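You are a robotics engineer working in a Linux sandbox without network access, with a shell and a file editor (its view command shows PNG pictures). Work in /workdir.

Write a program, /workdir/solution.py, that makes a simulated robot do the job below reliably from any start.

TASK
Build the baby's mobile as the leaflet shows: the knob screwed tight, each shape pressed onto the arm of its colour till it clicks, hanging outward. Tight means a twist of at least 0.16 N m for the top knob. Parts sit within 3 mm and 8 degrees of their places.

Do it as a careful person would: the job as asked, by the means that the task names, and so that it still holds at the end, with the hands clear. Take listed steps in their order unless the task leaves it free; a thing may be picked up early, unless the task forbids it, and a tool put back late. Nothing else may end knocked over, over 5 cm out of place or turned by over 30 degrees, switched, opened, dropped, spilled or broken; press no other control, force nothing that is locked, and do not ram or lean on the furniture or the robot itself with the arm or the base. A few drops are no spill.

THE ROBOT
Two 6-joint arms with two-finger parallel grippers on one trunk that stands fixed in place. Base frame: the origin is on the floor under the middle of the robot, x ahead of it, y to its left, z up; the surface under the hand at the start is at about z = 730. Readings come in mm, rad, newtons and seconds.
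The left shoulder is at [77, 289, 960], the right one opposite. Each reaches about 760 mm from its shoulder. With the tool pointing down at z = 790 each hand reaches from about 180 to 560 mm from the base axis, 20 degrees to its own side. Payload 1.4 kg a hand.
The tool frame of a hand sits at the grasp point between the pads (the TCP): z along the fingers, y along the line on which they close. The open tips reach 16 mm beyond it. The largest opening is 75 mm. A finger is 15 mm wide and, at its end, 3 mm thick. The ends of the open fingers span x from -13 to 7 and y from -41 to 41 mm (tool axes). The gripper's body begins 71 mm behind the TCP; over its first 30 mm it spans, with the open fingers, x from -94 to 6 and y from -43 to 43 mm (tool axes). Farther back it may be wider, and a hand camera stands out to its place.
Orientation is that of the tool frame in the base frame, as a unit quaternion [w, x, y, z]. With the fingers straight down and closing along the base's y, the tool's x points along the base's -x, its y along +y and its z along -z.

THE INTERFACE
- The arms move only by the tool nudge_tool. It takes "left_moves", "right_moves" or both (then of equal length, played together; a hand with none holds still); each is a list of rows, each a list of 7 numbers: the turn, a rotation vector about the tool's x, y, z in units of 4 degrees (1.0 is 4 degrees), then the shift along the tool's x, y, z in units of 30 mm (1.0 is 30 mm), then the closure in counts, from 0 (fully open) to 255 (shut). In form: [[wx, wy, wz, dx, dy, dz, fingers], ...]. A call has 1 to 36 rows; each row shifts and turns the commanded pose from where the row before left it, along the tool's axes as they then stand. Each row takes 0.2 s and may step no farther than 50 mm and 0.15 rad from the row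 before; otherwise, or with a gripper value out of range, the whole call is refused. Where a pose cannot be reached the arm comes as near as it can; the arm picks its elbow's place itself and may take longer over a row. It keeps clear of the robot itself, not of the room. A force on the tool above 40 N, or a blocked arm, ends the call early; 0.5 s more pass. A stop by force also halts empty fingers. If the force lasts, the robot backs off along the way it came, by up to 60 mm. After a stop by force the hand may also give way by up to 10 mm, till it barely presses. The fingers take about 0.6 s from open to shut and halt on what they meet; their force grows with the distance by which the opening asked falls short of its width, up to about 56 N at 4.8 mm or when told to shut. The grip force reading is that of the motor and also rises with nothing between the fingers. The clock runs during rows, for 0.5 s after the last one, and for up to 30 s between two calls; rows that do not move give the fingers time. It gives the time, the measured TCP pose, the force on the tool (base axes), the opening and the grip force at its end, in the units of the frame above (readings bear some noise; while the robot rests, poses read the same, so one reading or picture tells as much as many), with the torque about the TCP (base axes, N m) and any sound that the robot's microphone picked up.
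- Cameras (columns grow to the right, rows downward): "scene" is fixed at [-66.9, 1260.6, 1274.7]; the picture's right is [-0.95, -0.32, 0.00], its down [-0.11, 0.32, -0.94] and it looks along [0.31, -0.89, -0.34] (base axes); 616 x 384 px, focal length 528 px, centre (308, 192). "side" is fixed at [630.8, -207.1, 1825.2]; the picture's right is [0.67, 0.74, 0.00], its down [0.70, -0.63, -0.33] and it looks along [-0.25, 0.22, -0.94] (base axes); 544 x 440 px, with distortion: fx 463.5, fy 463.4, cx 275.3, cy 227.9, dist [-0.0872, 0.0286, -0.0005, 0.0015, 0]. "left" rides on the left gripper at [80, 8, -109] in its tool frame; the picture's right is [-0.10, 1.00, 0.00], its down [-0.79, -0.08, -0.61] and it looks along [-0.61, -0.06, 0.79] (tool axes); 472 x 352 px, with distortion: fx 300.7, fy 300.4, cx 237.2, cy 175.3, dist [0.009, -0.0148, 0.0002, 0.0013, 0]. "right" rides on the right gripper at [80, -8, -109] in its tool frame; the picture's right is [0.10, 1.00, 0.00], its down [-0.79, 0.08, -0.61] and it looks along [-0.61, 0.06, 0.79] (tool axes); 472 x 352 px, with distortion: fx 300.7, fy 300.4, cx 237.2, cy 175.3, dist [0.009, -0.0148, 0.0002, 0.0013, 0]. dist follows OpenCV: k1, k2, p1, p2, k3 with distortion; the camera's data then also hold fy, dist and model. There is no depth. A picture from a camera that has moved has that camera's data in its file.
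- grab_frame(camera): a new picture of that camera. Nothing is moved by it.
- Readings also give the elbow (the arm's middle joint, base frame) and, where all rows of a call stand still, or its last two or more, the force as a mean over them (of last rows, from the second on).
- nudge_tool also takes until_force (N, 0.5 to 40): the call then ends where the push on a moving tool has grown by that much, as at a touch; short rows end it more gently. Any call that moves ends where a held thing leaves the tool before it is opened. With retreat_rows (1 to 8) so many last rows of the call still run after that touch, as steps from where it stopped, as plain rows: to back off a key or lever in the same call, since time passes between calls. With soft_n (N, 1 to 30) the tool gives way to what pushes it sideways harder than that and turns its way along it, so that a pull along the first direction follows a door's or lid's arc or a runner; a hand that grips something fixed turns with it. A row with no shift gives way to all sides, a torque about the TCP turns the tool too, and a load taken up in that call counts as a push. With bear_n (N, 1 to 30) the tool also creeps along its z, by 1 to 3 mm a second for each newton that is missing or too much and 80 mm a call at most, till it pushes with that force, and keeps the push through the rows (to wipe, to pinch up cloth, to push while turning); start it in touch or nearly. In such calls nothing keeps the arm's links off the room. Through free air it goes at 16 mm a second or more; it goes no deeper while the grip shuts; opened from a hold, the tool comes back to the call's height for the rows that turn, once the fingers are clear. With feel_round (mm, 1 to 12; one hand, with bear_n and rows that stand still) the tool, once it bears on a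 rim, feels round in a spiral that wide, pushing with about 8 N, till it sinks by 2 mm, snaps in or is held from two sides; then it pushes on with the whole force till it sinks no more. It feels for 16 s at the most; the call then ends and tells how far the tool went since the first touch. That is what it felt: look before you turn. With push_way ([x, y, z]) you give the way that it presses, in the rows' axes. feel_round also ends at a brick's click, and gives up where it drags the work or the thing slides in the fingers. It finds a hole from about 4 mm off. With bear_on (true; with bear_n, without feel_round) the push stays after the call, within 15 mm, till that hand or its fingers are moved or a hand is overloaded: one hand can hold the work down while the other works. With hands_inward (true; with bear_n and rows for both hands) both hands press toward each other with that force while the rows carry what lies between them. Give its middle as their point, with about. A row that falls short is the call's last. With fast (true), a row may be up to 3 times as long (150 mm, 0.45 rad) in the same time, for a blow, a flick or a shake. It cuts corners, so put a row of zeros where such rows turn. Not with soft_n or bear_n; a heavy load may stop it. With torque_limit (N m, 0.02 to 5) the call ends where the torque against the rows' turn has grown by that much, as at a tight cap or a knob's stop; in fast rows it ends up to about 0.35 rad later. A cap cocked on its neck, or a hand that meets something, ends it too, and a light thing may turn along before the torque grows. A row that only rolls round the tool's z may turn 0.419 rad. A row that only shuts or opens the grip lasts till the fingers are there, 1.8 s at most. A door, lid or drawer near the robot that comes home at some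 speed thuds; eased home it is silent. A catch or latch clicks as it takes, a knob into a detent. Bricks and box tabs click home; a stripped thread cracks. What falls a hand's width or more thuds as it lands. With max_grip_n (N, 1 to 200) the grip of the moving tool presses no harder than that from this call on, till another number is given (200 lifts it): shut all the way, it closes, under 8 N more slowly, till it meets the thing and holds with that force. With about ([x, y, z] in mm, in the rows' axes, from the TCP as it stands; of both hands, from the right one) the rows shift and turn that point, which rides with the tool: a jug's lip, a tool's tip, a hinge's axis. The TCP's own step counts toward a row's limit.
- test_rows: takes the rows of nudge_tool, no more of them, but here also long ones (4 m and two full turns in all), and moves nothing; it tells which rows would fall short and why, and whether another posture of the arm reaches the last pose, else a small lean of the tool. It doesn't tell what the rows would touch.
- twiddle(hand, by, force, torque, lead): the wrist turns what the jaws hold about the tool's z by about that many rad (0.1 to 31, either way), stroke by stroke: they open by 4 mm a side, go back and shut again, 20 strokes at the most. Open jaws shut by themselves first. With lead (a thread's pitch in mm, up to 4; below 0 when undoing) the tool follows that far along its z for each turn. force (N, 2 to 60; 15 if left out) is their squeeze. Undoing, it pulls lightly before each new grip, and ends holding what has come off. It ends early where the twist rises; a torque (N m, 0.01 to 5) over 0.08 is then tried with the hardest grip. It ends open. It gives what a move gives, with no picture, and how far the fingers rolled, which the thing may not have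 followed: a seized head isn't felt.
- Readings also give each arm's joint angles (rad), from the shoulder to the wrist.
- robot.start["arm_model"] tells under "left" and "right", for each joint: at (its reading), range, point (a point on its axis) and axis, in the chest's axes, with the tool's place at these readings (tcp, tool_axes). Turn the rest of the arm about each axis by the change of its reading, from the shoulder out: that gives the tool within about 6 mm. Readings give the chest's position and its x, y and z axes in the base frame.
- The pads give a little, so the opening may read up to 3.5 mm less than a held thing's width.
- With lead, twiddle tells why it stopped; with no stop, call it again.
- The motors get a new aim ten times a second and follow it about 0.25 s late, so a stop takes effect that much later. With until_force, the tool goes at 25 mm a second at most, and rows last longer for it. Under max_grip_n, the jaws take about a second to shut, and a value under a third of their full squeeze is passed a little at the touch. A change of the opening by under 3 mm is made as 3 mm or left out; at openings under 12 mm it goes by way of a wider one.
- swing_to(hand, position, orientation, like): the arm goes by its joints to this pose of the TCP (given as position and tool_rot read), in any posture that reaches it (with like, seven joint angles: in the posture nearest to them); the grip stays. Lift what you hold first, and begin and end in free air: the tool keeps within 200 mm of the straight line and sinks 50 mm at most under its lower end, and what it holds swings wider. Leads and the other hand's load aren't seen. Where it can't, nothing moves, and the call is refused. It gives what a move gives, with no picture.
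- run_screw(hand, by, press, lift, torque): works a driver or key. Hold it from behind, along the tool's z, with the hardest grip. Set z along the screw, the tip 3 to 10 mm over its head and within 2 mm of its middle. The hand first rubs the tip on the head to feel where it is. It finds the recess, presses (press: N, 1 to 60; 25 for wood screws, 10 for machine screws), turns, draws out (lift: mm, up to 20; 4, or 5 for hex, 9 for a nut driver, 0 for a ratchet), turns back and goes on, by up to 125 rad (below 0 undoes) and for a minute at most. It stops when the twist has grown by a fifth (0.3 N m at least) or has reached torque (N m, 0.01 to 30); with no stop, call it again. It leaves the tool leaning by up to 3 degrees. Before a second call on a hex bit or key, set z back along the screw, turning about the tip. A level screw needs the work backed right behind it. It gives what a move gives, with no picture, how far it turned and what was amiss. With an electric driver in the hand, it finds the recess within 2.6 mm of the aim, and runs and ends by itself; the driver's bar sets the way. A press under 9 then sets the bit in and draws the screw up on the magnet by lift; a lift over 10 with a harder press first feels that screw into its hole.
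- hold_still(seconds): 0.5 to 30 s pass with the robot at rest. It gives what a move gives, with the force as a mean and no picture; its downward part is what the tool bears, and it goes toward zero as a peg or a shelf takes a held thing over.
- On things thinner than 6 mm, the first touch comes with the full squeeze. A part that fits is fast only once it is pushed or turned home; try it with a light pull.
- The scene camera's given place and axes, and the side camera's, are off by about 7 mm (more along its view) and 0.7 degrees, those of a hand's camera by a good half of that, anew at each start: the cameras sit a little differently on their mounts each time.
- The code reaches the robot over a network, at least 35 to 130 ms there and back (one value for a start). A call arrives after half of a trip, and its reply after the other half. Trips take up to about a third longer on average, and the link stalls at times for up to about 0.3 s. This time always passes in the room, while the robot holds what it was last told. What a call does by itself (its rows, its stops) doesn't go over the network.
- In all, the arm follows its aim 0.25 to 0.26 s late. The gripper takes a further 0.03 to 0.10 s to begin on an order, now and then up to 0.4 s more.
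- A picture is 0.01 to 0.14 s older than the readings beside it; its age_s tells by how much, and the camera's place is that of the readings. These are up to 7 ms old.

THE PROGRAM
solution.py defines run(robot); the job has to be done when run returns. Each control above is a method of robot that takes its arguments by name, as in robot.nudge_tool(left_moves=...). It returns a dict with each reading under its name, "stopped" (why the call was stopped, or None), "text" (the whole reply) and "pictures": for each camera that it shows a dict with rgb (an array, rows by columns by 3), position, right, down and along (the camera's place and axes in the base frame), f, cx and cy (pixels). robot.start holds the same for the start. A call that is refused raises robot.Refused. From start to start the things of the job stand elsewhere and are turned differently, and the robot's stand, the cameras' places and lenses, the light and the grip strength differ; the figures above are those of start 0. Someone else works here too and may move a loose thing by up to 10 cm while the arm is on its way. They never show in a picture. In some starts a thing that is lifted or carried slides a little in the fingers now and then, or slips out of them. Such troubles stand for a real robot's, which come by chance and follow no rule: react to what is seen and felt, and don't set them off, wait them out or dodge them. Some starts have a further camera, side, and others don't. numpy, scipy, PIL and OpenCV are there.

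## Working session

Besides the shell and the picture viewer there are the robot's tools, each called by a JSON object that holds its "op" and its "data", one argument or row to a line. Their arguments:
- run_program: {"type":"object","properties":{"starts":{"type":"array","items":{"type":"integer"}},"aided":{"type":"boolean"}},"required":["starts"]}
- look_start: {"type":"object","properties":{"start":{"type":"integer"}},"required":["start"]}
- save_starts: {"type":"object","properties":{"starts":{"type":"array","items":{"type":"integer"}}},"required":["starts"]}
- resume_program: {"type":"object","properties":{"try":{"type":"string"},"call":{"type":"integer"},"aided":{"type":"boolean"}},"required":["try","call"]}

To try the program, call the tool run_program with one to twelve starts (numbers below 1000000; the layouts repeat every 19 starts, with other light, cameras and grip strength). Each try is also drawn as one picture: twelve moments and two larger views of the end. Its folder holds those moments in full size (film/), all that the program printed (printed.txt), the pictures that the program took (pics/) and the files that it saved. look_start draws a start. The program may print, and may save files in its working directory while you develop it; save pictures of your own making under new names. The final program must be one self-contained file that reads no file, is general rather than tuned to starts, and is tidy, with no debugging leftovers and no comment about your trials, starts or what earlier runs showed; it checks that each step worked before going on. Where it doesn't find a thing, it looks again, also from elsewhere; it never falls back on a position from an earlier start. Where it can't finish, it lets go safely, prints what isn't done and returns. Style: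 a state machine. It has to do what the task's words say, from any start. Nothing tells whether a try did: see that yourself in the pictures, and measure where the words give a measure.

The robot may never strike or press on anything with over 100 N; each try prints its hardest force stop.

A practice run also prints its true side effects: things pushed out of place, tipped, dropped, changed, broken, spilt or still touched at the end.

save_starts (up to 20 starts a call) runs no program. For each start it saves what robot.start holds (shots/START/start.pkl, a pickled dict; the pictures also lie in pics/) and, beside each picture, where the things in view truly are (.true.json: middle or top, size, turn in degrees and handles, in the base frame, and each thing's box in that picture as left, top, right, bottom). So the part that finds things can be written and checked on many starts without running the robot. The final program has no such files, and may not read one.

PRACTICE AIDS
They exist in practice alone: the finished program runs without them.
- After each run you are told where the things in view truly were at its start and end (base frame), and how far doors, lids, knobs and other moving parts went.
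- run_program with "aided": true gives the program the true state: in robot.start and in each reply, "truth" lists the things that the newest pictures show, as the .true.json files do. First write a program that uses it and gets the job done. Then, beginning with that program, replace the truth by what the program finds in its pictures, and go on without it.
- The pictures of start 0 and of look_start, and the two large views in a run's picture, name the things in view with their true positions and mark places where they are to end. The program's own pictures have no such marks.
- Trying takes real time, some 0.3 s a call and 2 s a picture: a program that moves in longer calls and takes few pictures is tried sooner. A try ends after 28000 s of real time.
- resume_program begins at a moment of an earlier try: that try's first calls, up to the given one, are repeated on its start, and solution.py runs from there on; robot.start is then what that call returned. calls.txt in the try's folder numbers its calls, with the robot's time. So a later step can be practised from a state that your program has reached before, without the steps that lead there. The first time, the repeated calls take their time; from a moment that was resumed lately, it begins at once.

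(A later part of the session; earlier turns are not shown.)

```bash
cd /workdir; ls; ls dev | head -100; cat dev/y11.py; wc -l src/*
```

```text
crops.py
dev
ff
kin.py
lg
mk.py
mkfinal.py
mont.py
pics
plot.py
runs
shots
solution.py
src
src_043
src_045
start0
tr.py
v
004_start13.cam
004_start18.cam
004_start3.cam
b1.pkl
b1.py
b2.py
base0.py
base1.py
c1.py
c2.py
c3.py
cal0.py
cal1.py
cal2.py
colours.pkl
d1.py
dbg.py
e2.py
e3.py
e4.py
e5.py
ed.py
g1.py
g2.py
g3.pkl
g3.py
g4.py
geo.py
k5.py
km.pkl
km.py
km2.py
km3.py
m1.py
map.py
p1.py
p2.py
p3.py
p4.py
p5.py
p6.py
p7.py
plib.py
q1.py
q2.py
q3.py
r.sh
replay.py
servo.py
sh.py
sh1.pkl
sh1.py
sh2.pkl
sh2.py
show.py
st.py
st2.py
surveys.txt
sv2.py
t1.py
t10.py
t11.py
t12.py
t2.py
t3.py
t4.py
t5.py
t6.py
t7.py
t8.py
t9.py
tk.py
trace.py
two.sh
worlds
wrap.py
x1.py
x2.py
x3.py
x4.py
x5.py
x6.py
xlib.py
y1.py
y10.py
y11.py
y2.py
y3.py
y4.py
y5.py
y6.py
y7.py
y8.py
y9.py
z1.py
z2.py
z3.py
z4.py
z5.py
z6.py
j=job_of('045_start18',760);j.cell.robot=None;t=time.time()
print(j.choose(),j.part,j.plan.side,j.plan.cost,j.plan.goal.pose[:3,3],j.plan.goal.pose[2,:3],time.time()-t)
w=j.world;w.add('moon',None,j.plan.goal.pose,spread(1,1,1,1));w.sure.add('moon')
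for _ in range(4):
    s=j.choose();print(s,j.part,j.turn_left,j.plan.side,j.plan.cost,j.plan.goal.seat is not None,j.plan.width,j.plan.goal.pose[2,:3],time.time()-t)
    if s==State.TURN: w.value['foot']=w.value['foot']@spin(UP,-j.turn_left)
    elif j.plan.goal.seat: break
    else: w.add('moon',None,j.plan.goal.pose,spread(1,1,1,1));w.sure.add('moon')
   103 src/a_head.py
    80 src/b_kin.py
   234 src/c_mesh.py
   207 src/d_est.py
   552 src/e_vis.py
   552 src/f_plan.py
   267 src/g_move.py
    55 src/h_look.py
   672 src/i_job.py
  2722 total
```

```bash
cd /workdir; cat src/i_job.py
```

```text
# ---------------------------------------------------------------------------------------------------------------------
# The job

PATIENCE = 9  # how many setbacks are borne for one part
THREAD_PITCH = 1.25
TIGHT = 0.33  # N m: the reading that proves the knob tight; about 0.1 of it is the wrist's own friction
EMPTY = 1.5  # fingers that are closer than this hold nothing
HOVER = 3.5  # how far over its guide a part is aligned
MAST_PLAY = 1.6  # degrees by which the mast can lean in its socket
TOP_OPENING = 52.0
SEARCH_SPOTS = [np.array([x, y, BOARD_Z]) for x in (250.0, 400.0, 550.0, 690.0) for y in range(-600, 601, 150)]


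class State(Enum):
    SURVEY = auto()
    CHOOSE = auto()
    LOCATE = auto()
    PICK = auto()
    CARRY = auto()
    LAY = auto()
    SLIDE_ON = auto()
    START_THREAD = auto()
    HANG_ON = auto()
    PRESS = auto()
    RELEASE = auto()
    VERIFY = auto()
    TIGHTEN = auto()
    STROKE = auto()
    TURN = auto()
    INSPECT = auto()
    RECOVER = auto()
    FINISH = auto()


class Job:
    """The state machine. Each state is a method of the same name that gives the next one."""

    def __init__(self, robot):
        self.cell = Cell(robot)
        self.world, self.hands = self.cell.world, self.cell.hands
        self.state, self.part, self.plan, self.hand = State.SURVEY, None, None, self.hands["left"]
        self.sought, self.site, self.turn_left = None, None, 0.0
        self.stroke_start, self.strokes, self.proofs = None, 0, 0
        self.engaged = self.tight = self.upright = self.inspected = False
        self.setbacks, self.shunned = Counter(), {name: [] for name in PARTS}

    def step(self):
        try:
            self.state = getattr(self, self.state.name.lower())()
        except (Setback, self.cell.robot.Refused) as trouble:
            print(f"{self.state.name.lower()} ({self.part}): {trouble}")
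            self.setbacks[self.part] += 1
            self.state = State.RECOVER

    # -- Taking stock

    def survey(self):
        """Calibrates the cameras, and looks over the whole table."""
        world, hands = self.world, self.hands.values()
        for hand in hands:
            hand.travel(view_joints(world, hand.side, *OVERVIEW))
        for hand in hands:
            hand.open(22)
            sight = hand.sight()
            sight.calibrate_mount()
            sight.calibrate_colours()
            hand.open()
        sights = [hand.sight() for hand in hands]
        for sight in sights:
            sight.calibrate_mount()
        if not find_board(world, sights):
            raise Setback("no board in sight")
        for sight in sights:
            sight.study()
            sight.note_clutter()
        for hand in hands:
            for view in VIEWS:
                hand.travel(view_joints(world, hand.side, *view))
                sights.append(hand.look())
                sights[-1].note_clutter()
            hand.travel(PARKED)
        find_leaflet(world, sights)
        return State.CHOOSE

    def choose(self):
        """Finds the next step from what the world holds."""
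        world, quitting = self.world, max(self.setbacks.values(), default=0) > PATIENCE
        if self.holding():
            self.sought = "foot"
            return State.CARRY if quitting or self.part == "foot" or "foot" in world.sure else State.LOCATE
        if quitting:
            return State.FINISH
        if "board" not in world:
            return State.SURVEY
        for self.sought in PARTS:
            if not (world.built_in(self.sought) or self.sought in world.sure):
                self.part = self.sought
                return State.LOCATE
        if self.site is None:
            self.site = choose_site(world)
        if self.foot_astray():
            return self.choose_for_site()
        for self.part in ("mast", "disc", *ARMS, "knob"):
            if not world.built_in(self.part):
                return self.take_up(self.planner().plan(self.goals(), world.pose("foot")[:3, 3]))
        shapes = [name for name in SHAPES if not world.built_in(name)]
        if not self.tight or not (shapes or self.upright):
            self.part = "knob"
            return State.TIGHTEN
        if shapes:
            self.part = shapes[0]
            self.turn_left, name, plan = plan_shapes(world, shapes, self.shunned) or (0, shapes[0], None)
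            self.part = "knob" if self.turn_left else name
            return State.TURN if self.turn_left else self.take_up(plan)
        return State.FINISH if self.inspected else State.INSPECT

    def foot_astray(self):
        return self.world.loose("foot") and norm(self.world.pose("foot")[:3, 3] - self.site) > 20

    def choose_for_site(self):
        """Clears the foot's site, then brings the foot there."""
        world = self.world
        for self.part in PARTS[1:]:
            if crowding(world, self.part, self.site) > 0:
                later = goals_of(moved_foot(world, frame(self.site)), "mast") if self.part == "mast" else []
                rests = resting_places(world, self.part, self.site, MODELS[self.part].rests())
                plan = self.planner().detour(rests, later) or self.planner().detour(rests, [])
                if plan or off_things(world, [self.part], self.site) < FOOT_RADIUS + 8:
                    return self.take_up(plan)
        self.part = "foot"
        return self.take_up(self.planner().plan(self.goals(), self.site))

    def planner(self, held_by=None):
        return Planner(self.world, self.part, held_by, self.shunned[self.part])

    def goals(self):
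        if self.part == "foot":
            return [Place(frame(self.site) @ spin(UP, yaw)) for yaw in range(0, 360, 30)]
        return goals_of(self.world, self.part)

    def take_up(self, plan):
        """Sets out on a transfer. If there is none, the part is first brought to a handier place."""
        if plan is None and self.part != "foot":
            self.setbacks[self.part] += 1
            plan = self.planner().plan([], self.site)
        if plan is None:
            raise Setback("no grasp in reach")
        self.plan, self.hand = plan, self.hands[plan.side]
        return State.PICK

    def holding(self):
        return bool(self.world.children(self.hand.side))

    def view(self, spot, distances):
        """Looks down on a spot with the nearer hand, or else with the other. None if neither can."""
        empty = [hand for hand in self.hands.values() if not self.world.children(hand.side)]
        for hand in sorted(empty, key=lambda hand: norm(spot - SHOULDERS[hand.side])):
            hand.open()
            if norm((spot - hand.other.pose[:3, 3])[:2]) < 260:
                hand.other.travel(PARKED, polite=True)
            lean = np.append(RANDOM.normal(0, 0.2, 2), 1)
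            joints = hand.vantage(spot + 12 * UP, distances, lean, 55, through=self.world.mobile() if self.sought == "foot" else [self.sought])
            if joints is not None:
                hand.travel(joints, polite=True)
                sight = hand.look()
                sight.review()
                return sight
        return None

    def locate(self):
        """Takes close looks at the part till it is sure how it lies. If it isn't there, searches the whole table."""
        world, name = self.world, self.sought
        distances = (270, 380) if name in ARMS or name in ("mast", "foot") else (200, 340)
        if world.children(name):
            return self.locate_mobile()
        tried, spots = [], list(SEARCH_SPOTS)
        usual = world.hints[name][0] if world.hints[name] else world.pose("board")[:3, 3]
        while name not in world.sure:
            if name in world:
                sights = [self.view(world.middle(name), distances) for _ in range(3) if name in world and name not in world.sure]
                if name in world and any(name in sight.matches for sight in sights if sight):
                    world.sure.add(name)
                elif name in world:
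                    world.forget(name)
                continue
            hints = [hint for hint in world.hints[name] if sum(norm(hint - spot) < 60 for spot in tried) < 2]
            if hints and len(tried) < 8 + 2 * (len(SEARCH_SPOTS) - len(spots)):
                spot = max(hints, key=lambda hint: sum(norm(hint - other) < 45 for other in hints)
                           + min(0, off_edge(world, hint)) / 40)
            elif spots:
                spot = spots.pop(np.argmin([norm(spot - usual) for spot in spots]))
            else:
                self.setbacks[name] += PATIENCE // 2
                raise Setback("not found")
            tried.append(spot)
            self.view(spot, distances)
        return State.CHOOSE

    def locate_mobile(self):
        for _ in range(6):
            self.view(self.world.pose("foot")[:3, 3] + 90 * UP, (380, 480))
            if "foot" in self.world.sure:
                return State.CHOOSE
        raise Setback("the mobile doesn't show as it was built")

    # -- Picking, carrying and laying down

    def pick(self):
        world, name, plan, hand = self.world, self.part, self.plan, self.hand
        planned, point = world.pose(name), carried(inverse(plan.grasp), plan.point)
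        hand.open(plan.width + 2 * FINGER_PLAY)
        hand.travel(hand.reach(planned @ plan.grasp @ shift(z=-BACK_OFF)))
        seen = name in hand.look().matches
        if name not in world or norm(world.middle(name) - carried(planned, MODELS[name].middle)) > 9:
            world.sure.discard(name)
            raise Setback("it has been moved")
        self.shunned[name].append(plan)
        hand.line(self.grasp_pose() @ shift(z=-20))
        if not (name in hand.look().matches or seen) or name not in world:
            raise Setback("it doesn't show where the hand expects it")
        hand.settle(self.grasp_pose() @ shift(z=-20), point, 1.2, 3)
        tool = self.grasp_pose()
        hand.line(shift(z=1) @ tool, 8, free=False)
        for attempt in range(8):
            log('near grasp', hand.miss(tool, point))
            if norm(hand.miss(tool, point)) < 1.2 + 0.25 * attempt:
                break
            hand.shove(hand.miss(tool, point) * (0.5 if attempt else 0.9), point)
        log('at grasp', hand.miss(tool, point), hand.force)
        if norm(hand.miss(tool, point)) > 5:
            raise Setback("the fingers don't get round it")
        hand.grip()
        log('gripped', hand.opening, plan.width)
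        if not EMPTY < hand.opening < plan.width + 5:
            raise Setback(f"the fingers are {hand.opening:.0f} mm apart, not {plan.width:.0f}")
        self.engaged = self.cell.clicked = False
        world.attach(name, hand.side, spread(1.5, 1.5, 2, 2) if plan.firm else spread(2.5, 2.5, 7, 7))
        hand.line(shift(z=LIFT) @ hand.pose, 8, free=False)
        hand.learn(1.0)
        missed = hand.look().missed
        if hand.opening < EMPTY or (name in missed and missed[name].filled < 0.2):
            world.forget(name)
            raise Setback("it hasn't come up with the hand")
        log('lifted', hand.opening, between(inverse(plan.grasp), world.value[name]) * (1, 1, 1, 57, 57, 57))
        if name not in missed:
            self.shunned[name].pop()
        return State.CARRY

    def grasp_pose(self):
        return self.world.pose(self.part) @ self.plan.grasp

    def check_load(self):
        """Looks at the held part, which has to sit in the hand as planned if it is to be put on its seat."""
        if self.hand.opening < EMPTY:
            raise Setback("it has slipped out")
        for _ in range(2):
            sight = self.hand.look()
            if self.plan.goal.seat is None or (self.part not in sight.missed and self.hand.opening > self.plan.width - 6.5):
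                return sight
        self.give_up_grasp("it doesn't sit in the hand as it should")

    def give_up_grasp(self, why):
        """Marks the grasp as unfit, so that the part is laid down and taken in another way."""
        self.shunned[self.part].append(self.plan)
        self.plan = self.plan._replace(firm=False)
        raise Setback(why)

    def carry(self):
        """Plans anew for the part as it sits in the fingers, and takes it over its goal."""
        world, hand, goal = self.world, self.hand, self.plan.goal
        blocked = self.part == "mast" and self.foot_astray() if goal.seat else self.place_taken()
        goals = self.goals() if goal.seat or self.part == "foot" else [goal]
        site = world.pose("foot")[:3, 3] if world.children("foot") else self.site
        plan = self.planner(self.plan).plan([] if blocked or self.setbacks[self.part] > PATIENCE else goals, site)
        if plan is None:
            raise Setback("there is no place for it")
        self.plan = plan
        hand.travel(hand.reach(self.over_goal(plan.goal.rise + 5)))
        self.check_load()
        if plan.goal.seat is None:
            return State.LAY
        self.check_seat()
        return State.HANG_ON if self.part in SHAPES else State.START_THREAD if self.part == "knob" else State.SLIDE_ON

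    def place_taken(self):
        loose = [name for name in self.world.things() if self.world.loose(name)]
        return off_things(self.world, loose, carried(self.goal_pose(), MODELS[self.part].cloud)).min() < 3

    def goal_pose(self):
        seat = self.plan.goal.seat
        return self.world.pose(seat.parent) @ seat.pose if seat else self.plan.goal.pose

    def over_goal(self, height):
        """The tool's pose with which the part is this far over its goal."""
        goal = self.goal_pose()
        way = goal[:3, 2] if self.plan.goal.seat else UP
        return frame(height * way) @ goal @ inverse(self.world.value[self.part])

    def misfit(self):
        return between(self.goal_pose(), self.world.pose(self.part))

    def mouth(self):
        """The held part's origin in the tool frame."""
        return self.world.value[self.part][:3, 3]

    def let_go(self):
        self.hand.open(self.hand.opening + 3 + 2 * FINGER_PLAY)

    def lay(self):
        world, name, hand = self.world, self.part, self.hand
        if self.place_taken():
            raise Setback("its place has been taken")
        hand.line(self.over_goal(6))
        hand.settle(self.over_goal(6), self.mouth(), 2, 2)
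        if name == "foot":
            hand.droop = DROOP
        hand.line(self.over_goal(-0.7), 4, free=False)
        log('down', self.misfit(), hand.force)
        self.let_go()
        world.add(name, None, self.plan.goal.pose, spread(3, 3, 4, 4))
        if name == "foot":
            world.rest(name)
        hand.line(hand.pose @ shift(z=-BACK_OFF))
        hand.look().review()
        return State.CHOOSE

    # -- Putting parts on their seats

    def weakest(self):
        """The level direction in which the part's place over its seat is least sure, and the deviation in it."""
        turn = self.world.pose(self.part)[:2, :3]
        values, vectors = np.linalg.eigh(turn @ self.world.doubt(self.plan.goal.seat.parent, self.part)[:3, :3] @ turn.T)
< truncated lines 333-384 >
...isfit()[2] < self.plan.goal.seat.entry - 0.55 * depth and norm(self.misfit()[:2]) < 3

    def mast_lifted(self):
        """Whether the mast has come up with the held part."""
        world, before = self.world, copy.deepcopy(self.world.__dict__)
        world.loosen("mast", spread(0, 4, 0, 0) + 4 * WOBBLE)
        self.hand.other.look()
        self.hand.look()
        risen = (world.value["mast"] - upright(world.value["mast"]))[2, 3]
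        world.__dict__ = before
        log('risen %.1f' % risen, full('mast'))
        return risen > 2.5

    def guide_on(self, depth, pecks):
        """Lowers the part by some depth onto the guide of its seat. While it lands on top of it, tries again.

        That it has gone on is felt, or else seen; a shape's pin yields too easily to be felt. The part may also catch
        on its guide just as the hand rises again.
        """
        hand, goal = self.hand, self.plan.goal
        self.watch_seat()
        hand.other.look()
        self.check_seat()
        hand.settle(self.over_goal(goal.rise - 5), self.mouth(), 1.2, 3)
        self.check_fit(0.2)
        for peck in range(pecks):
            self.align(goal.seat.entry + HOVER, RANDOM.normal(0, min(0.15 * peck, 0.7), 3) * (1, 1, 0))
            drop = self.misfit()[2] - goal.seat.entry + depth + 1.5
            hand.shove(-drop * UP, self.mouth())
            log('peck', peck, self.misfit() * (1, 1, 1, 57, 57, 57), hand.force)
            if not (self.cell.clicked or (self.part not in SHAPES and self.guided(depth) and hand.force[2] < 2)):
                self.check_fit(1)
            self.engaged = self.cell.clicked or self.guided(depth)
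            if not self.engaged:
                hand.shove(drop * UP, self.mouth())
                self.engaged = self.cell.clicked or (self.part != "mast" and self.mast_lifted())
                if self.engaged:
                    hand.shove(-drop * UP, self.mouth())
            if self.engaged:
                return
        self.give_up_grasp("it doesn't go onto its seat")

    def slide_on(self):
        """The mast is pushed down to the bottom of its socket; the disc and the arms slide home once they are guided."""
        hand, entry = self.hand, self.plan.goal.seat.entry
        self.guide_on(6, 6)
        lowest = 0 if self.part == "mast" else max(0, entry - 14)
        hand.line(self.over_goal(lowest), 4, free=False)
        for newtons in (3, 5, 5, 8, 8, 8):
            log('slid', self.misfit() * (1, 1, 1, 57, 57, 57), hand.force)
            if self.misfit()[2] < lowest + 2:
                break
            hand.push(self.over_goal(max(lowest, self.misfit()[2] - 4)), -newtons * UP, self.mouth())
            self.check_fit(0.5)
        hand.push(self.over_goal(max(0, self.misfit()[2])), 0 * UP, self.mouth())
        return State.RELEASE

    def start_thread(self):
        """Lowers the knob onto its stud, and gives it a first stroke."""
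        hand = self.hand
        self.guide_on(4.5, 14)
        hand.sweep(stroke_from(self.world, hand.side, self.goal_pose(), self.over_goal(0), 120, BACK_OFF), -3 * UP)
        hand.push(hand.pose, 0 * UP, self.mouth())
        return State.RELEASE

    def hang_on(self):
        """Lowers a shape's cap over its pin."""
        self.upright = self.inspected = False
        self.guide_on(6.5, 8)
        return State.PRESS

    def press(self):
        """Presses the cap ever harder till it clicks, and rocks it in case it binds.

        The hand aims at where the pin gets as the mast leans and turns in its socket, and pushes somewhat toward the
        foot, lest it tip.
        """
        world, hand, seat = self.world, self.hand, self.plan.goal.seat
        mast, outward = world.value["mast"], (world.value[seat.parent] @ seat.pose)[:3, 0]
        way = world.pose("mast")[:3, :3] @ (-0.25 * outward) - UP
        rocks = [np.eye(4)] + [spin(axis, degrees) for axis in (LEFT, AHEAD) for degrees in (2.5, -2.5)]
        for newtons, rock in [(8, rocks[0]), (12, rocks[0]), *product((16, 22, 28), rocks)]:
            if self.cell.clicked or norm(hand.force) > 32:
                break
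            world.reset("mast", leaning(mast, outward, MAST_PLAY + 0.06 * newtons), 4 * WOBBLE)
            along = spin(UP, np.clip(0.7 * self.misfit()[1], -2.5, 2.5))
            tool = self.goal_pose() @ shift(z=2) @ along @ rock @ inverse(world.value[self.part])
            hand.push(tool, newtons * way, self.mouth(), 5)
            log('press', newtons, self.cell.clicked, self.misfit() * (1, 1, 1, 57, 57, 57), hand.force @ self.goal_pose()[:3, :3], full('foot'), full('mast'))
        world.reset("mast", leaning(mast, outward, MAST_PLAY), 4 * WOBBLE)
        hand.push(self.over_goal(0 if self.cell.clicked else 2), -UP, self.mouth(), 8)
        return State.RELEASE

    def release(self):
        """Lets go of a part on its seat. One that may have taken hold there is never lifted."""
        world, name, hand, seat = self.world, self.part, self.hand, self.plan.goal.seat
        height_doubt = 0.2 if self.cell.clicked else 2 + max(0, self.misfit()[2]) / 2
        self.let_go()
        world.rest("foot")
        world.add(name, seat.parent, seat.pose, spread(0.2, 1 if name == "knob" else height_doubt, 0.7, 2))
        world.loosen("mast", 4 * WOBBLE)
        hand.line(hand.pose @ shift(z=-BACK_OFF))
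        return State.VERIFY

    def verify(self):
        """Checks that the part is on its seat. If it has stopped short of it, it counts as loose and is picked again."""
        world, name, hand, seat = self.world, self.part, self.hand, self.plan.goal.seat
        hand.look()
        hand.other.look()
        for _ in range(3):
            if not world.best_view[name] or world.doubt(seat.parent, name)[2, 2] > 0.7 ** 2:
                self.watch(world.pose(name)[:3, 3], 0.3, (200, 380), avoid=[UP], through=(name, seat.parent))
                hand.other.look()
        log('seated', self.misfit() * (1, 1, 1, 57, 57, 57), world.pose('mast')[:2, 2] * 57, world.doubt(seat.parent, name)[2, 2] ** 0.5)
        if not world.best_view[name]:
            world.forget(name)
            raise Setback("it doesn't show on its seat")
        if not self.cell.clicked and self.misfit()[2] > (1.6 if name in SHAPES else 4):
            world.attach(name, None, PLAY)
            self.give_up_grasp("it hasn't gone home")
        world.sure.add(name)
        return State.CHOOSE

    # -- Turning the knob and the mobile

    def come_over(self, name, height, azimuths, degrees, back_off):
        """Brings a hand over a point on the mobile's axis. Gives the tool's pose at the start of its best stroke."""
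        world = self.world
        level = world.pose("foot") @ upright(world.value["mast"]) @ world.relative("mast", name) @ shift(z=height)
        side, start = plan_stroke(world, level, azimuths, degrees, back_off)
        if side is None:
            raise Setback("no hand reaches the top of the mobile")
        hand, planned = self.hands[side], world.pose(name) @ shift(z=height)
        self.hand = hand
        hand.open(TOP_OPENING)
        hand.travel(hand.reach(frame(planned[:3, 3] - level[:3, 3]) @ start @ shift(z=-back_off)))
        hand.look()
        moved = between(planned, world.pose(name) @ shift(z=height))
        if "foot" not in world.sure or norm(moved[:3]) > 9 or abs(moved[5]) > 8 * DEGREE:
            raise Setback("the mobile isn't where it was")
        return turned(start, frame(turn=moved[5] * UP), carried(start, PAD))

    def take_top(self, centre, tool, width):
        """Brings the open fingers round the knob or the hubs, and grips. Gives the tool's pose with the mast upright."""
        world, hand = self.world, self.hand
        tool = frame(centre - carried(tool, PAD)) @ tool
        hand.line(tool, 8)
        hand.settle(tool, PAD, 1.3, 3)
        hand.grip()
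        log('top grip', hand.opening, self.cell.reply[hand.side + '_finger_force'])
        if abs(hand.opening - width) > 4.5:
            raise Setback("the top of the mobile isn't between the fingers")
        return frame((world.pose("foot")[:3, 3] - centre) * (1, 1, 0)) @ tool

    def tighten(self):
        """Brings one hand over the knob, and the other to where it can watch.

        This is done once more at the end, since the strokes also set the mast upright.
        """
        world = self.world
        self.stroke_start, self.proofs = self.come_over("knob", 12, range(0, 360, 10), 200, BACK_OFF / 2), 0
        stroke = stroke_from(world, self.hand.side, world.pose("knob"), self.stroke_start, 200, BACK_OFF / 2)
        postures = [self.hand.reach(tool) for tool in stroke[::6]]
        self.watch(world.middle("knob") - 20 * UP, 0.6, (320, 430), through=PARTS, others=postures)
        self.hand.other.look()
        return State.STROKE

    def stroke(self):
        """Turns the knob once. It is tight when it is down and has twice withstood the twist that is asked for.

        The foot slips on the felt only at a greater twist than that, the more so as the hand bears down on it.
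        """
        world, hand = self.world, self.hand
        self.strokes += 1
        if self.strokes > 40:
            raise Setback("the knob doesn't get tight")
        tool = self.take_top(carried(world.pose("knob"), 12 * UP), self.stroke_start, 28)
        stroke = stroke_from(world, hand.side, world.pose("foot"), tool, 75 if self.proofs else 200, BACK_OFF / 2, 0.06)
        if len(stroke) < 6:
            raise Setback("the hand can't turn the knob from here")
        hand.sweep(stroke, (-7 if self.proofs else -2) * UP)
        strained = hand.torque[2] > TIGHT
        log('stroke', len(stroke), hand.force, hand.torque)
        if self.proofs:
            hand.push(stroke[-1], 0 * UP, PAD)
        hand.open(TOP_OPENING)
        dragged = self.follow_stroke(STROKE_STEP * (len(stroke) - 1)) > 12
        self.proofs += (strained or dragged) and world.value["knob"][2, 3] < STACK_TOP + 1.5
        if self.proofs == 2:
            self.tight = self.upright = True
            hand.line(hand.pose @ shift(z=-BACK_OFF / 2))
            return State.CHOOSE
        hand.sweep([*stroke[::-3], stroke[0]], fast=True)
        return State.STROKE

    def follow_stroke(self, degrees):
        """Sees how far the knob has come down in a stroke. Gives the degrees by which the mobile has turned along."""
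        world = self.world
        world.value["knob"] = shift(z=max(STACK_TOP, world.value["knob"][2, 3] - THREAD_PITCH * degrees / 360))
        world.loosen("knob", spread(0, 0.4, 0.2, 0))
        world.loosen("mast", WOBBLE)
        before, sights = yaw_of(world.pose("mast")), [hand.sight() for hand in (self.hand.other, self.hand)]
        if not any(sight.find_mobile(15) for sight in sights):
            raise Setback("the mobile's arms don't show")
        for sight in sights:
            sight.study()
        log('turned %.0f of %.0f' % ((before - yaw_of(world.pose("mast")) + 30) % 360 - 30, degrees), 'knob', world.value['knob'][:3, 3], 'foot', world.pose('foot')[:3, 3], world.pose('mast')[:2, 2] * 57, full('knob'))
        return (before - yaw_of(world.pose("mast")) + 30) % 360 - 30

    def turn(self):
        """Takes the mobile by the flats of its upper hubs, and turns it on the felt.

        As it turns it slides easily, and is drawn back toward its site.
        """
        world, lowest, height = self.world, next(iter(ARMS)), 2 * ARM_HEIGHT + 4
        start = self.come_over(lowest, height, (90, 270), self.turn_left, BACK_OFF)
        hand = self.hand
        start = self.take_top(carried(world.pose(lowest), height * UP), start, 33)
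        stroke = stroke_from(world, hand.side, world.pose("foot"), start, self.turn_left, BACK_OFF)
        if len(stroke) < 2:
            raise Setback("the hand can't turn the mobile from here")
        degrees = STROKE_STEP * (len(stroke) - 1)
        pull = (self.site - world.pose("foot")[:3, 3]) * (1, 1, 0)
        pull *= min(1, degrees / 15 / (norm(pull) + 1e-6))
        stroke = [frame(pull * part) @ tool for part, tool in zip(np.linspace(0, 1, len(stroke)), stroke)]
        world.loosen("foot", spread(3, 0, 0, 4))
        world.value["foot"] = frame(pull) @ world.value["foot"] @ spin(UP, -degrees)
        world.reset("mast", upright(world.value["mast"]), 4 * WOBBLE)
        hand.sweep(stroke)
        log('hub stroke', degrees, self.turn_left, hand.force, hand.torque, hand.miss(stroke[-1], PAD))
        hand.settle(stroke[-1], PAD, 1.0, 2)
        hand.open(TOP_OPENING)
        hand.line(hand.pose @ shift(z=-BACK_OFF))
        hand.look()
        log('after turn', world.pose('foot')[:3, 3], world.pose('mast')[:2, 2] * 57, full('foot'), full('mast'))
        self.turn_left -= degrees
        if self.turn_left > STROKE_STEP:
            return State.TURN
        world.sure.discard("foot")
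        return State.CHOOSE

    # -- Ending

    def inspect(self):
        """Looks at the mobile from both sides: every shape has to hang on its pin."""
        world, seen = self.world, set()
        for name in SHAPES:
            if name not in seen:
                self.part = self.sought = name
                sights = [self.view(world.middle(name) + 30 * UP, (230, 380)) for _ in range(2)]
                seen.update(*(sight.matches for sight in sights if sight))
            if name not in seen:
                world.forget(name)
                raise Setback("it doesn't hang on its pin any more")
        self.inspected = True
        return State.CHOOSE

    def recover(self):
        """Frees the hand, and gives up the belief in a load that isn't there."""
        world, hand = self.world, self.hand
        if self.setbacks[self.part] > PATIENCE + 5:
            return State.FINISH
        hand.play([], rest=2)
        if self.holding() and hand.opening < EMPTY:
            world.forget(self.part)
        if self.holding() and self.plan.goal.seat and (self.engaged or self.cell.clicked):
            return State.RELEASE
        if not self.holding() and hand.closure == 255:
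            self.let_go()
        with suppress(Setback):
            hand.withdraw()
        if "board" in world:
            hand.look()
        world.sure.discard(self.part)
        return State.CHOOSE

    def finish(self):
        """Sets down what is still held, and takes the hands clear."""
        for hand in self.hands.values():
            with suppress(Setback, self.cell.robot.Refused):
                for name in self.world.children(hand.side):
                    hand.set_down()
                    self.world.forget(name)
                hand.open()
                hand.withdraw()
                hand.travel(PARKED, polite=True)
        undone = [name for name in PARTS[1:] if not self.world.built_in(name)] + ["tightening the knob"] * (not self.tight)
        print("Not done: " + ", ".join(undone) if undone else "The mobile is built.")
        return None
```

```bash
cd /workdir; cat > dev/y11.py <<'EOF'
j=job_of('045_start18',760);j.cell.robot=None;t=time.time()
w=j.world
for _ in range(7):
    try:
        s=j.choose()
    except Setback as e:
        print('setback',e,j.part);break
    print(s,j.part,j.turn_left,time.time()-t)
    if s==State.TURN: w.value['foot']=w.value['foot']@spin(UP,-j.turn_left); continue
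    if s!=State.PICK: break
    print('   ',j.plan.side,j.plan.cost,j.plan.goal.seat is not None,j.plan.width,j.plan.goal.pose[:3,3].round(),j.plan.goal.pose[2,:3].round(2))
    if j.plan.goal.seat: w.add(j.part,j.plan.goal.seat.parent,j.plan.goal.seat.pose,spread(.3,.3,1,1));w.sure.add(j.part)
    else: w.add(j.part,None,j.plan.goal.pose,spread(1,1,1,1));w.sure.add(j.part)
EOF
dev/r.sh dev/y11.py; cat mk.py mkfinal.py; cat dev/wrap.py
```

```text
State.TURN knob 60 13.84359335899353
State.PICK moon 0 27.365447521209717
    right 3.146388413444779 False 18.0 [359. -95. 762.] [-1.  0.  0.]
State.PICK moon 0 35.30038404464722
    right 3.6651303425413957 False 18.0 [ 340. -277.  762.] [-1.  0.  0.]
State.PICK moon 0 39.915212869644165
    right 2.150296999080341 True 18.0 [399. 192. 951.] [ 0.02 -0.    1.  ]
State.TIGHTEN knob 0 39.91551733016968
#!/usr/bin/env python3
"""mk.py [-r RUN CALL]... [exp.py] : builds a development solution.py"""
import sys,glob,pickle,base64
a=sys.argv[1:];s=''.join(open(f).read().rstrip('\n')+'\n\n\n' for f in sorted(glob.glob('src/[a-z]_*.py')))+open('dev/wrap.py').read()
while a and a[0]=='-r':
    run=glob.glob(f'runs/{a[1]}')[0];c=pickle.load(open(run+'/cks.pkl','rb'));n=int(a[2]);n=max(k for k in c if k<=n);a=a[3:]
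    s+=f'RESUME.append(({n},{base64.b64encode(c[n])!r}))\n';print('resume',run,n)
for f in a: s+=open(f).read()
open('solution.py','w').write(s);compile(s,'solution.py','exec')
#!/usr/bin/env python3
"""mkfinal.py : builds the final solution.py (no dev logging)"""
import glob,re
s=''.join(open(f).read().rstrip('\n')+'\n\n\n' for f in sorted(glob.glob('src/[a-z]_*.py')))
s=''.join(l for l in s.splitlines(True) if not re.match(r'\s*log\(',l))
s+='''def run(robot):
    job = Job(robot)
    while job.state:
        job.step()
'''
open('solution.py','w').write(s);compile(s,'solution.py','exec')
print(len(s.splitlines()),'lines;',sum(len(l)>130 for l in s.splitlines()),'over 130;', 'log(' in s.replace('np.log(',''))


# ======================================================= development wrapper (not part of the final program)
import base64, io, pickle, time, zlib, traceback, enum
np.set_printoptions(precision=2, suppress=True, linewidth=200)
TRUE={'foot':'weighted foot','mast':'mobile mast','disc':'hub disc','knob':'top knob','board':'green project board','leaflet':'baby mobile leaflet'}
TRUE.update({n:n.replace('/',' and ') for n in ARMS});TRUE.update({n:f'{c} hanging {n}' for n,c in SHAPES.items()})
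class _P(pickle.Pickler):
    def persistent_id(self,o):
        if isinstance(o,type) and globals().get(o.__name__) is o: return ('cls',o.__name__)
        if isinstance(o,enum.Enum): return ('enum',type(o).__name__,o.name)
        if isinstance(o,Dev): return ('robot',)
        return None
class _U(pickle.Unpickler):
    def persistent_load(self,p):
        return globals()[p[1]] if p[0]=='cls' else globals()[p[1]][p[2]] if p[0]=='enum' else globals().get('DEV')
def dumps(o):
    f=io.BytesIO();_P(f,4).dump(o);return zlib.compress(f.getvalue(),1)
def loads(b): return _U(io.BytesIO(zlib.decompress(b))).load()
def mstr(m): return 'None' if m is None else 's%.2f f%.2f c%.2f x%.0f L%.0f sh%.2f'%m[3:9]
class Dev:
    def __init__(self,robot,n=0):
        self.r,self.n,self.start,self.Refused=robot,n,robot.start,robot.Refused
        self.lines=[];self.pics=open('pics.pkl','wb');self.calls=[];self.truth={};self.t0=time.time();self.clock=0;self.job=None
    def __getattr__(self,name):
        f=getattr(self.r,name)
        def call(**kw):
            self.n+=1
            try: o=f(**kw)
            except self.Refused as e:
                log('REFUSED',name,e);raise
            self.clock=o.get('clock',self.clock)
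            for t in o.get('truth') or []: self.truth[t['name']]=t
            self.calls.append((self.n,name,kw,{k:v for k,v in o.items() if k!='pictures'}))
            extra=[l for l in o.get('text','').split('\n') if not l.startswith(('left','right','clock','chest','truth','stops so far'))]
            extra+=[f'{k}: {o[k]}' for k in o if k.startswith(('left ','right ')) and 'allow a turn' not in k]
            if name!='grab_frame' and any(extra): log('  ',name,' | '.join(extra)[:400])
            return o
        return call
def log(*a):
    DEV.lines.append(f'[{DEV.n} {DEV.clock:.0f}s] '+' '.join(str(x) for x in a))
def say(*a):
    log(*a);_print(DEV.lines[-1])
_print=print
def errors(w,names=None):
    T=DEV.truth
    if TRUE['board'] not in T or 'board' not in w: return ''
    B=T[TRUE['board']];G=frame((*B['centre'][:2],739),UP*B['yaw']*DEGREE)@inverse(w.pose('board'))
    return '; '.join(f"{n} {(carried(G@w.pose(n),MODELS[n].middle)-T[TRUE[n]]['centre']).round().astype(int)}" for n in names or w.things() if n in w and TRUE[n] in T and n!='board')
_sight_init=Sight.__init__
def _init(self,world,side,shot):
    self.number=DEV.n
    pickle.dump((DEV.n,side,dumps(world),{k:v for k,v in shot.items() if k!='rgb'},cv2.imencode('.png',np.asarray(shot['rgb']))[1],dict(DEV.truth)),DEV.pics);DEV.pics.flush()
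    _sight_init(self,world,side,shot)
_study=Sight.study
def _st(self,*a,**k):
    had=set(self.world.things());t=time.process_time();_study(self,*a,**k);now=set(self.world.things())
    log(f'look#{self.number}',self.side,'%.1fs'%(time.process_time()-t),' '.join(f"{n.split('/')[0]}:{m.support:.2f}/{m.surprise:.0f}" for n,m in self.matches.items()),
        *[f'| MISS {n} {mstr(m)}' for n,m in self.missed.items()],*[f'| FOUND {n}' for n in now-had],*[f'| FORGOT {n}' for n in had-now])
def full(n):
    t=DEV.truth.get(TRUE[n]);return t and (n[:6],[int(x) for x in t['centre']],t['yaw'],t['tilt'])
def run(robot):
    global DEV,print
    print=say
    Sight.__init__=_init;Sight.study=_st
    DEV=Dev(robot);cks={}
    try:
        if RESUME and robot.start['clock']>1:
            js=[(n,loads(base64.b64decode(b))) for n,b in RESUME]
            DEV.n,job=min(js,key=lambda e:sum(norm(np.array(e[1].cell.reply[s+'_position'])-robot.start.get(s+'_position',0)) for s in SIDES)+abs(e[1].cell.reply['clock']-robot.start['clock'])/20)
            job.cell.clicked=False;job.cell.take(robot.start)
        else: job=Job(DEV)
        DEV.job=job
        if 'prelude' in globals(): prelude(job)
        if 'experiment' in globals() and RESUME and not EXP_AT: experiment(job)
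        else:
          while job.state is not None:
            if EXP_AT and EXP_AT(job):
                if 'experiment' in globals(): experiment(job)
                break
            log('==',job.state.name,job.part,'real %.0f cpu %.0f'%(time.time()-DEV.t0,time.process_time()),*([] if job.state.name not in ('PICK','LAY') else [job.plan.side,'cost %.1f w %.0f'%(job.plan.cost,job.plan.width),'seat' if job.plan.goal.seat else job.plan.goal.pose[:2,3].round(),'lean %.0f/%.0f'%tuple(np.degrees(np.arccos(-(T@job.plan.grasp)[2,2])) for T in (job.world.pose(job.part),job.plan.goal.pose))]))
            job.step();cks[DEV.n]=dumps(job);open('log.txt','w').write('\n'.join(DEV.lines)+'\n')
            if sum(job.setbacks.values())>STOP_AFTER: break
        cks[DEV.n]=dumps(job)
        log(errors(job.world))
    except Exception as e:
        say(traceback.format_exc()[-900:])
        try: cks[DEV.n]=dumps(job)
        except Exception: pass
    finally:
        _print('calls',DEV.n,'clock %.0f'%DEV.clock,'real %.0f'%(time.time()-DEV.t0),'cpu %.0f'%time.process_time())
        open('log.txt','w').write('\n'.join(DEV.lines)+'\n');pickle.dump(cks,open('cks.pkl','wb'));pickle.dump(DEV.calls,open('calls.pkl','wb'));DEV.pics.close()
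RESUME=[]
EXP_AT=None
STOP_AFTER=8
```

```bash
cd /workdir; ./mk.py; cp -r src src_046; ls runs | tail -3; df -h . | tail -1
```

```text
045_start48
045_start49
045_start50
/dev/vda        252G   11G   71G  14% /
```

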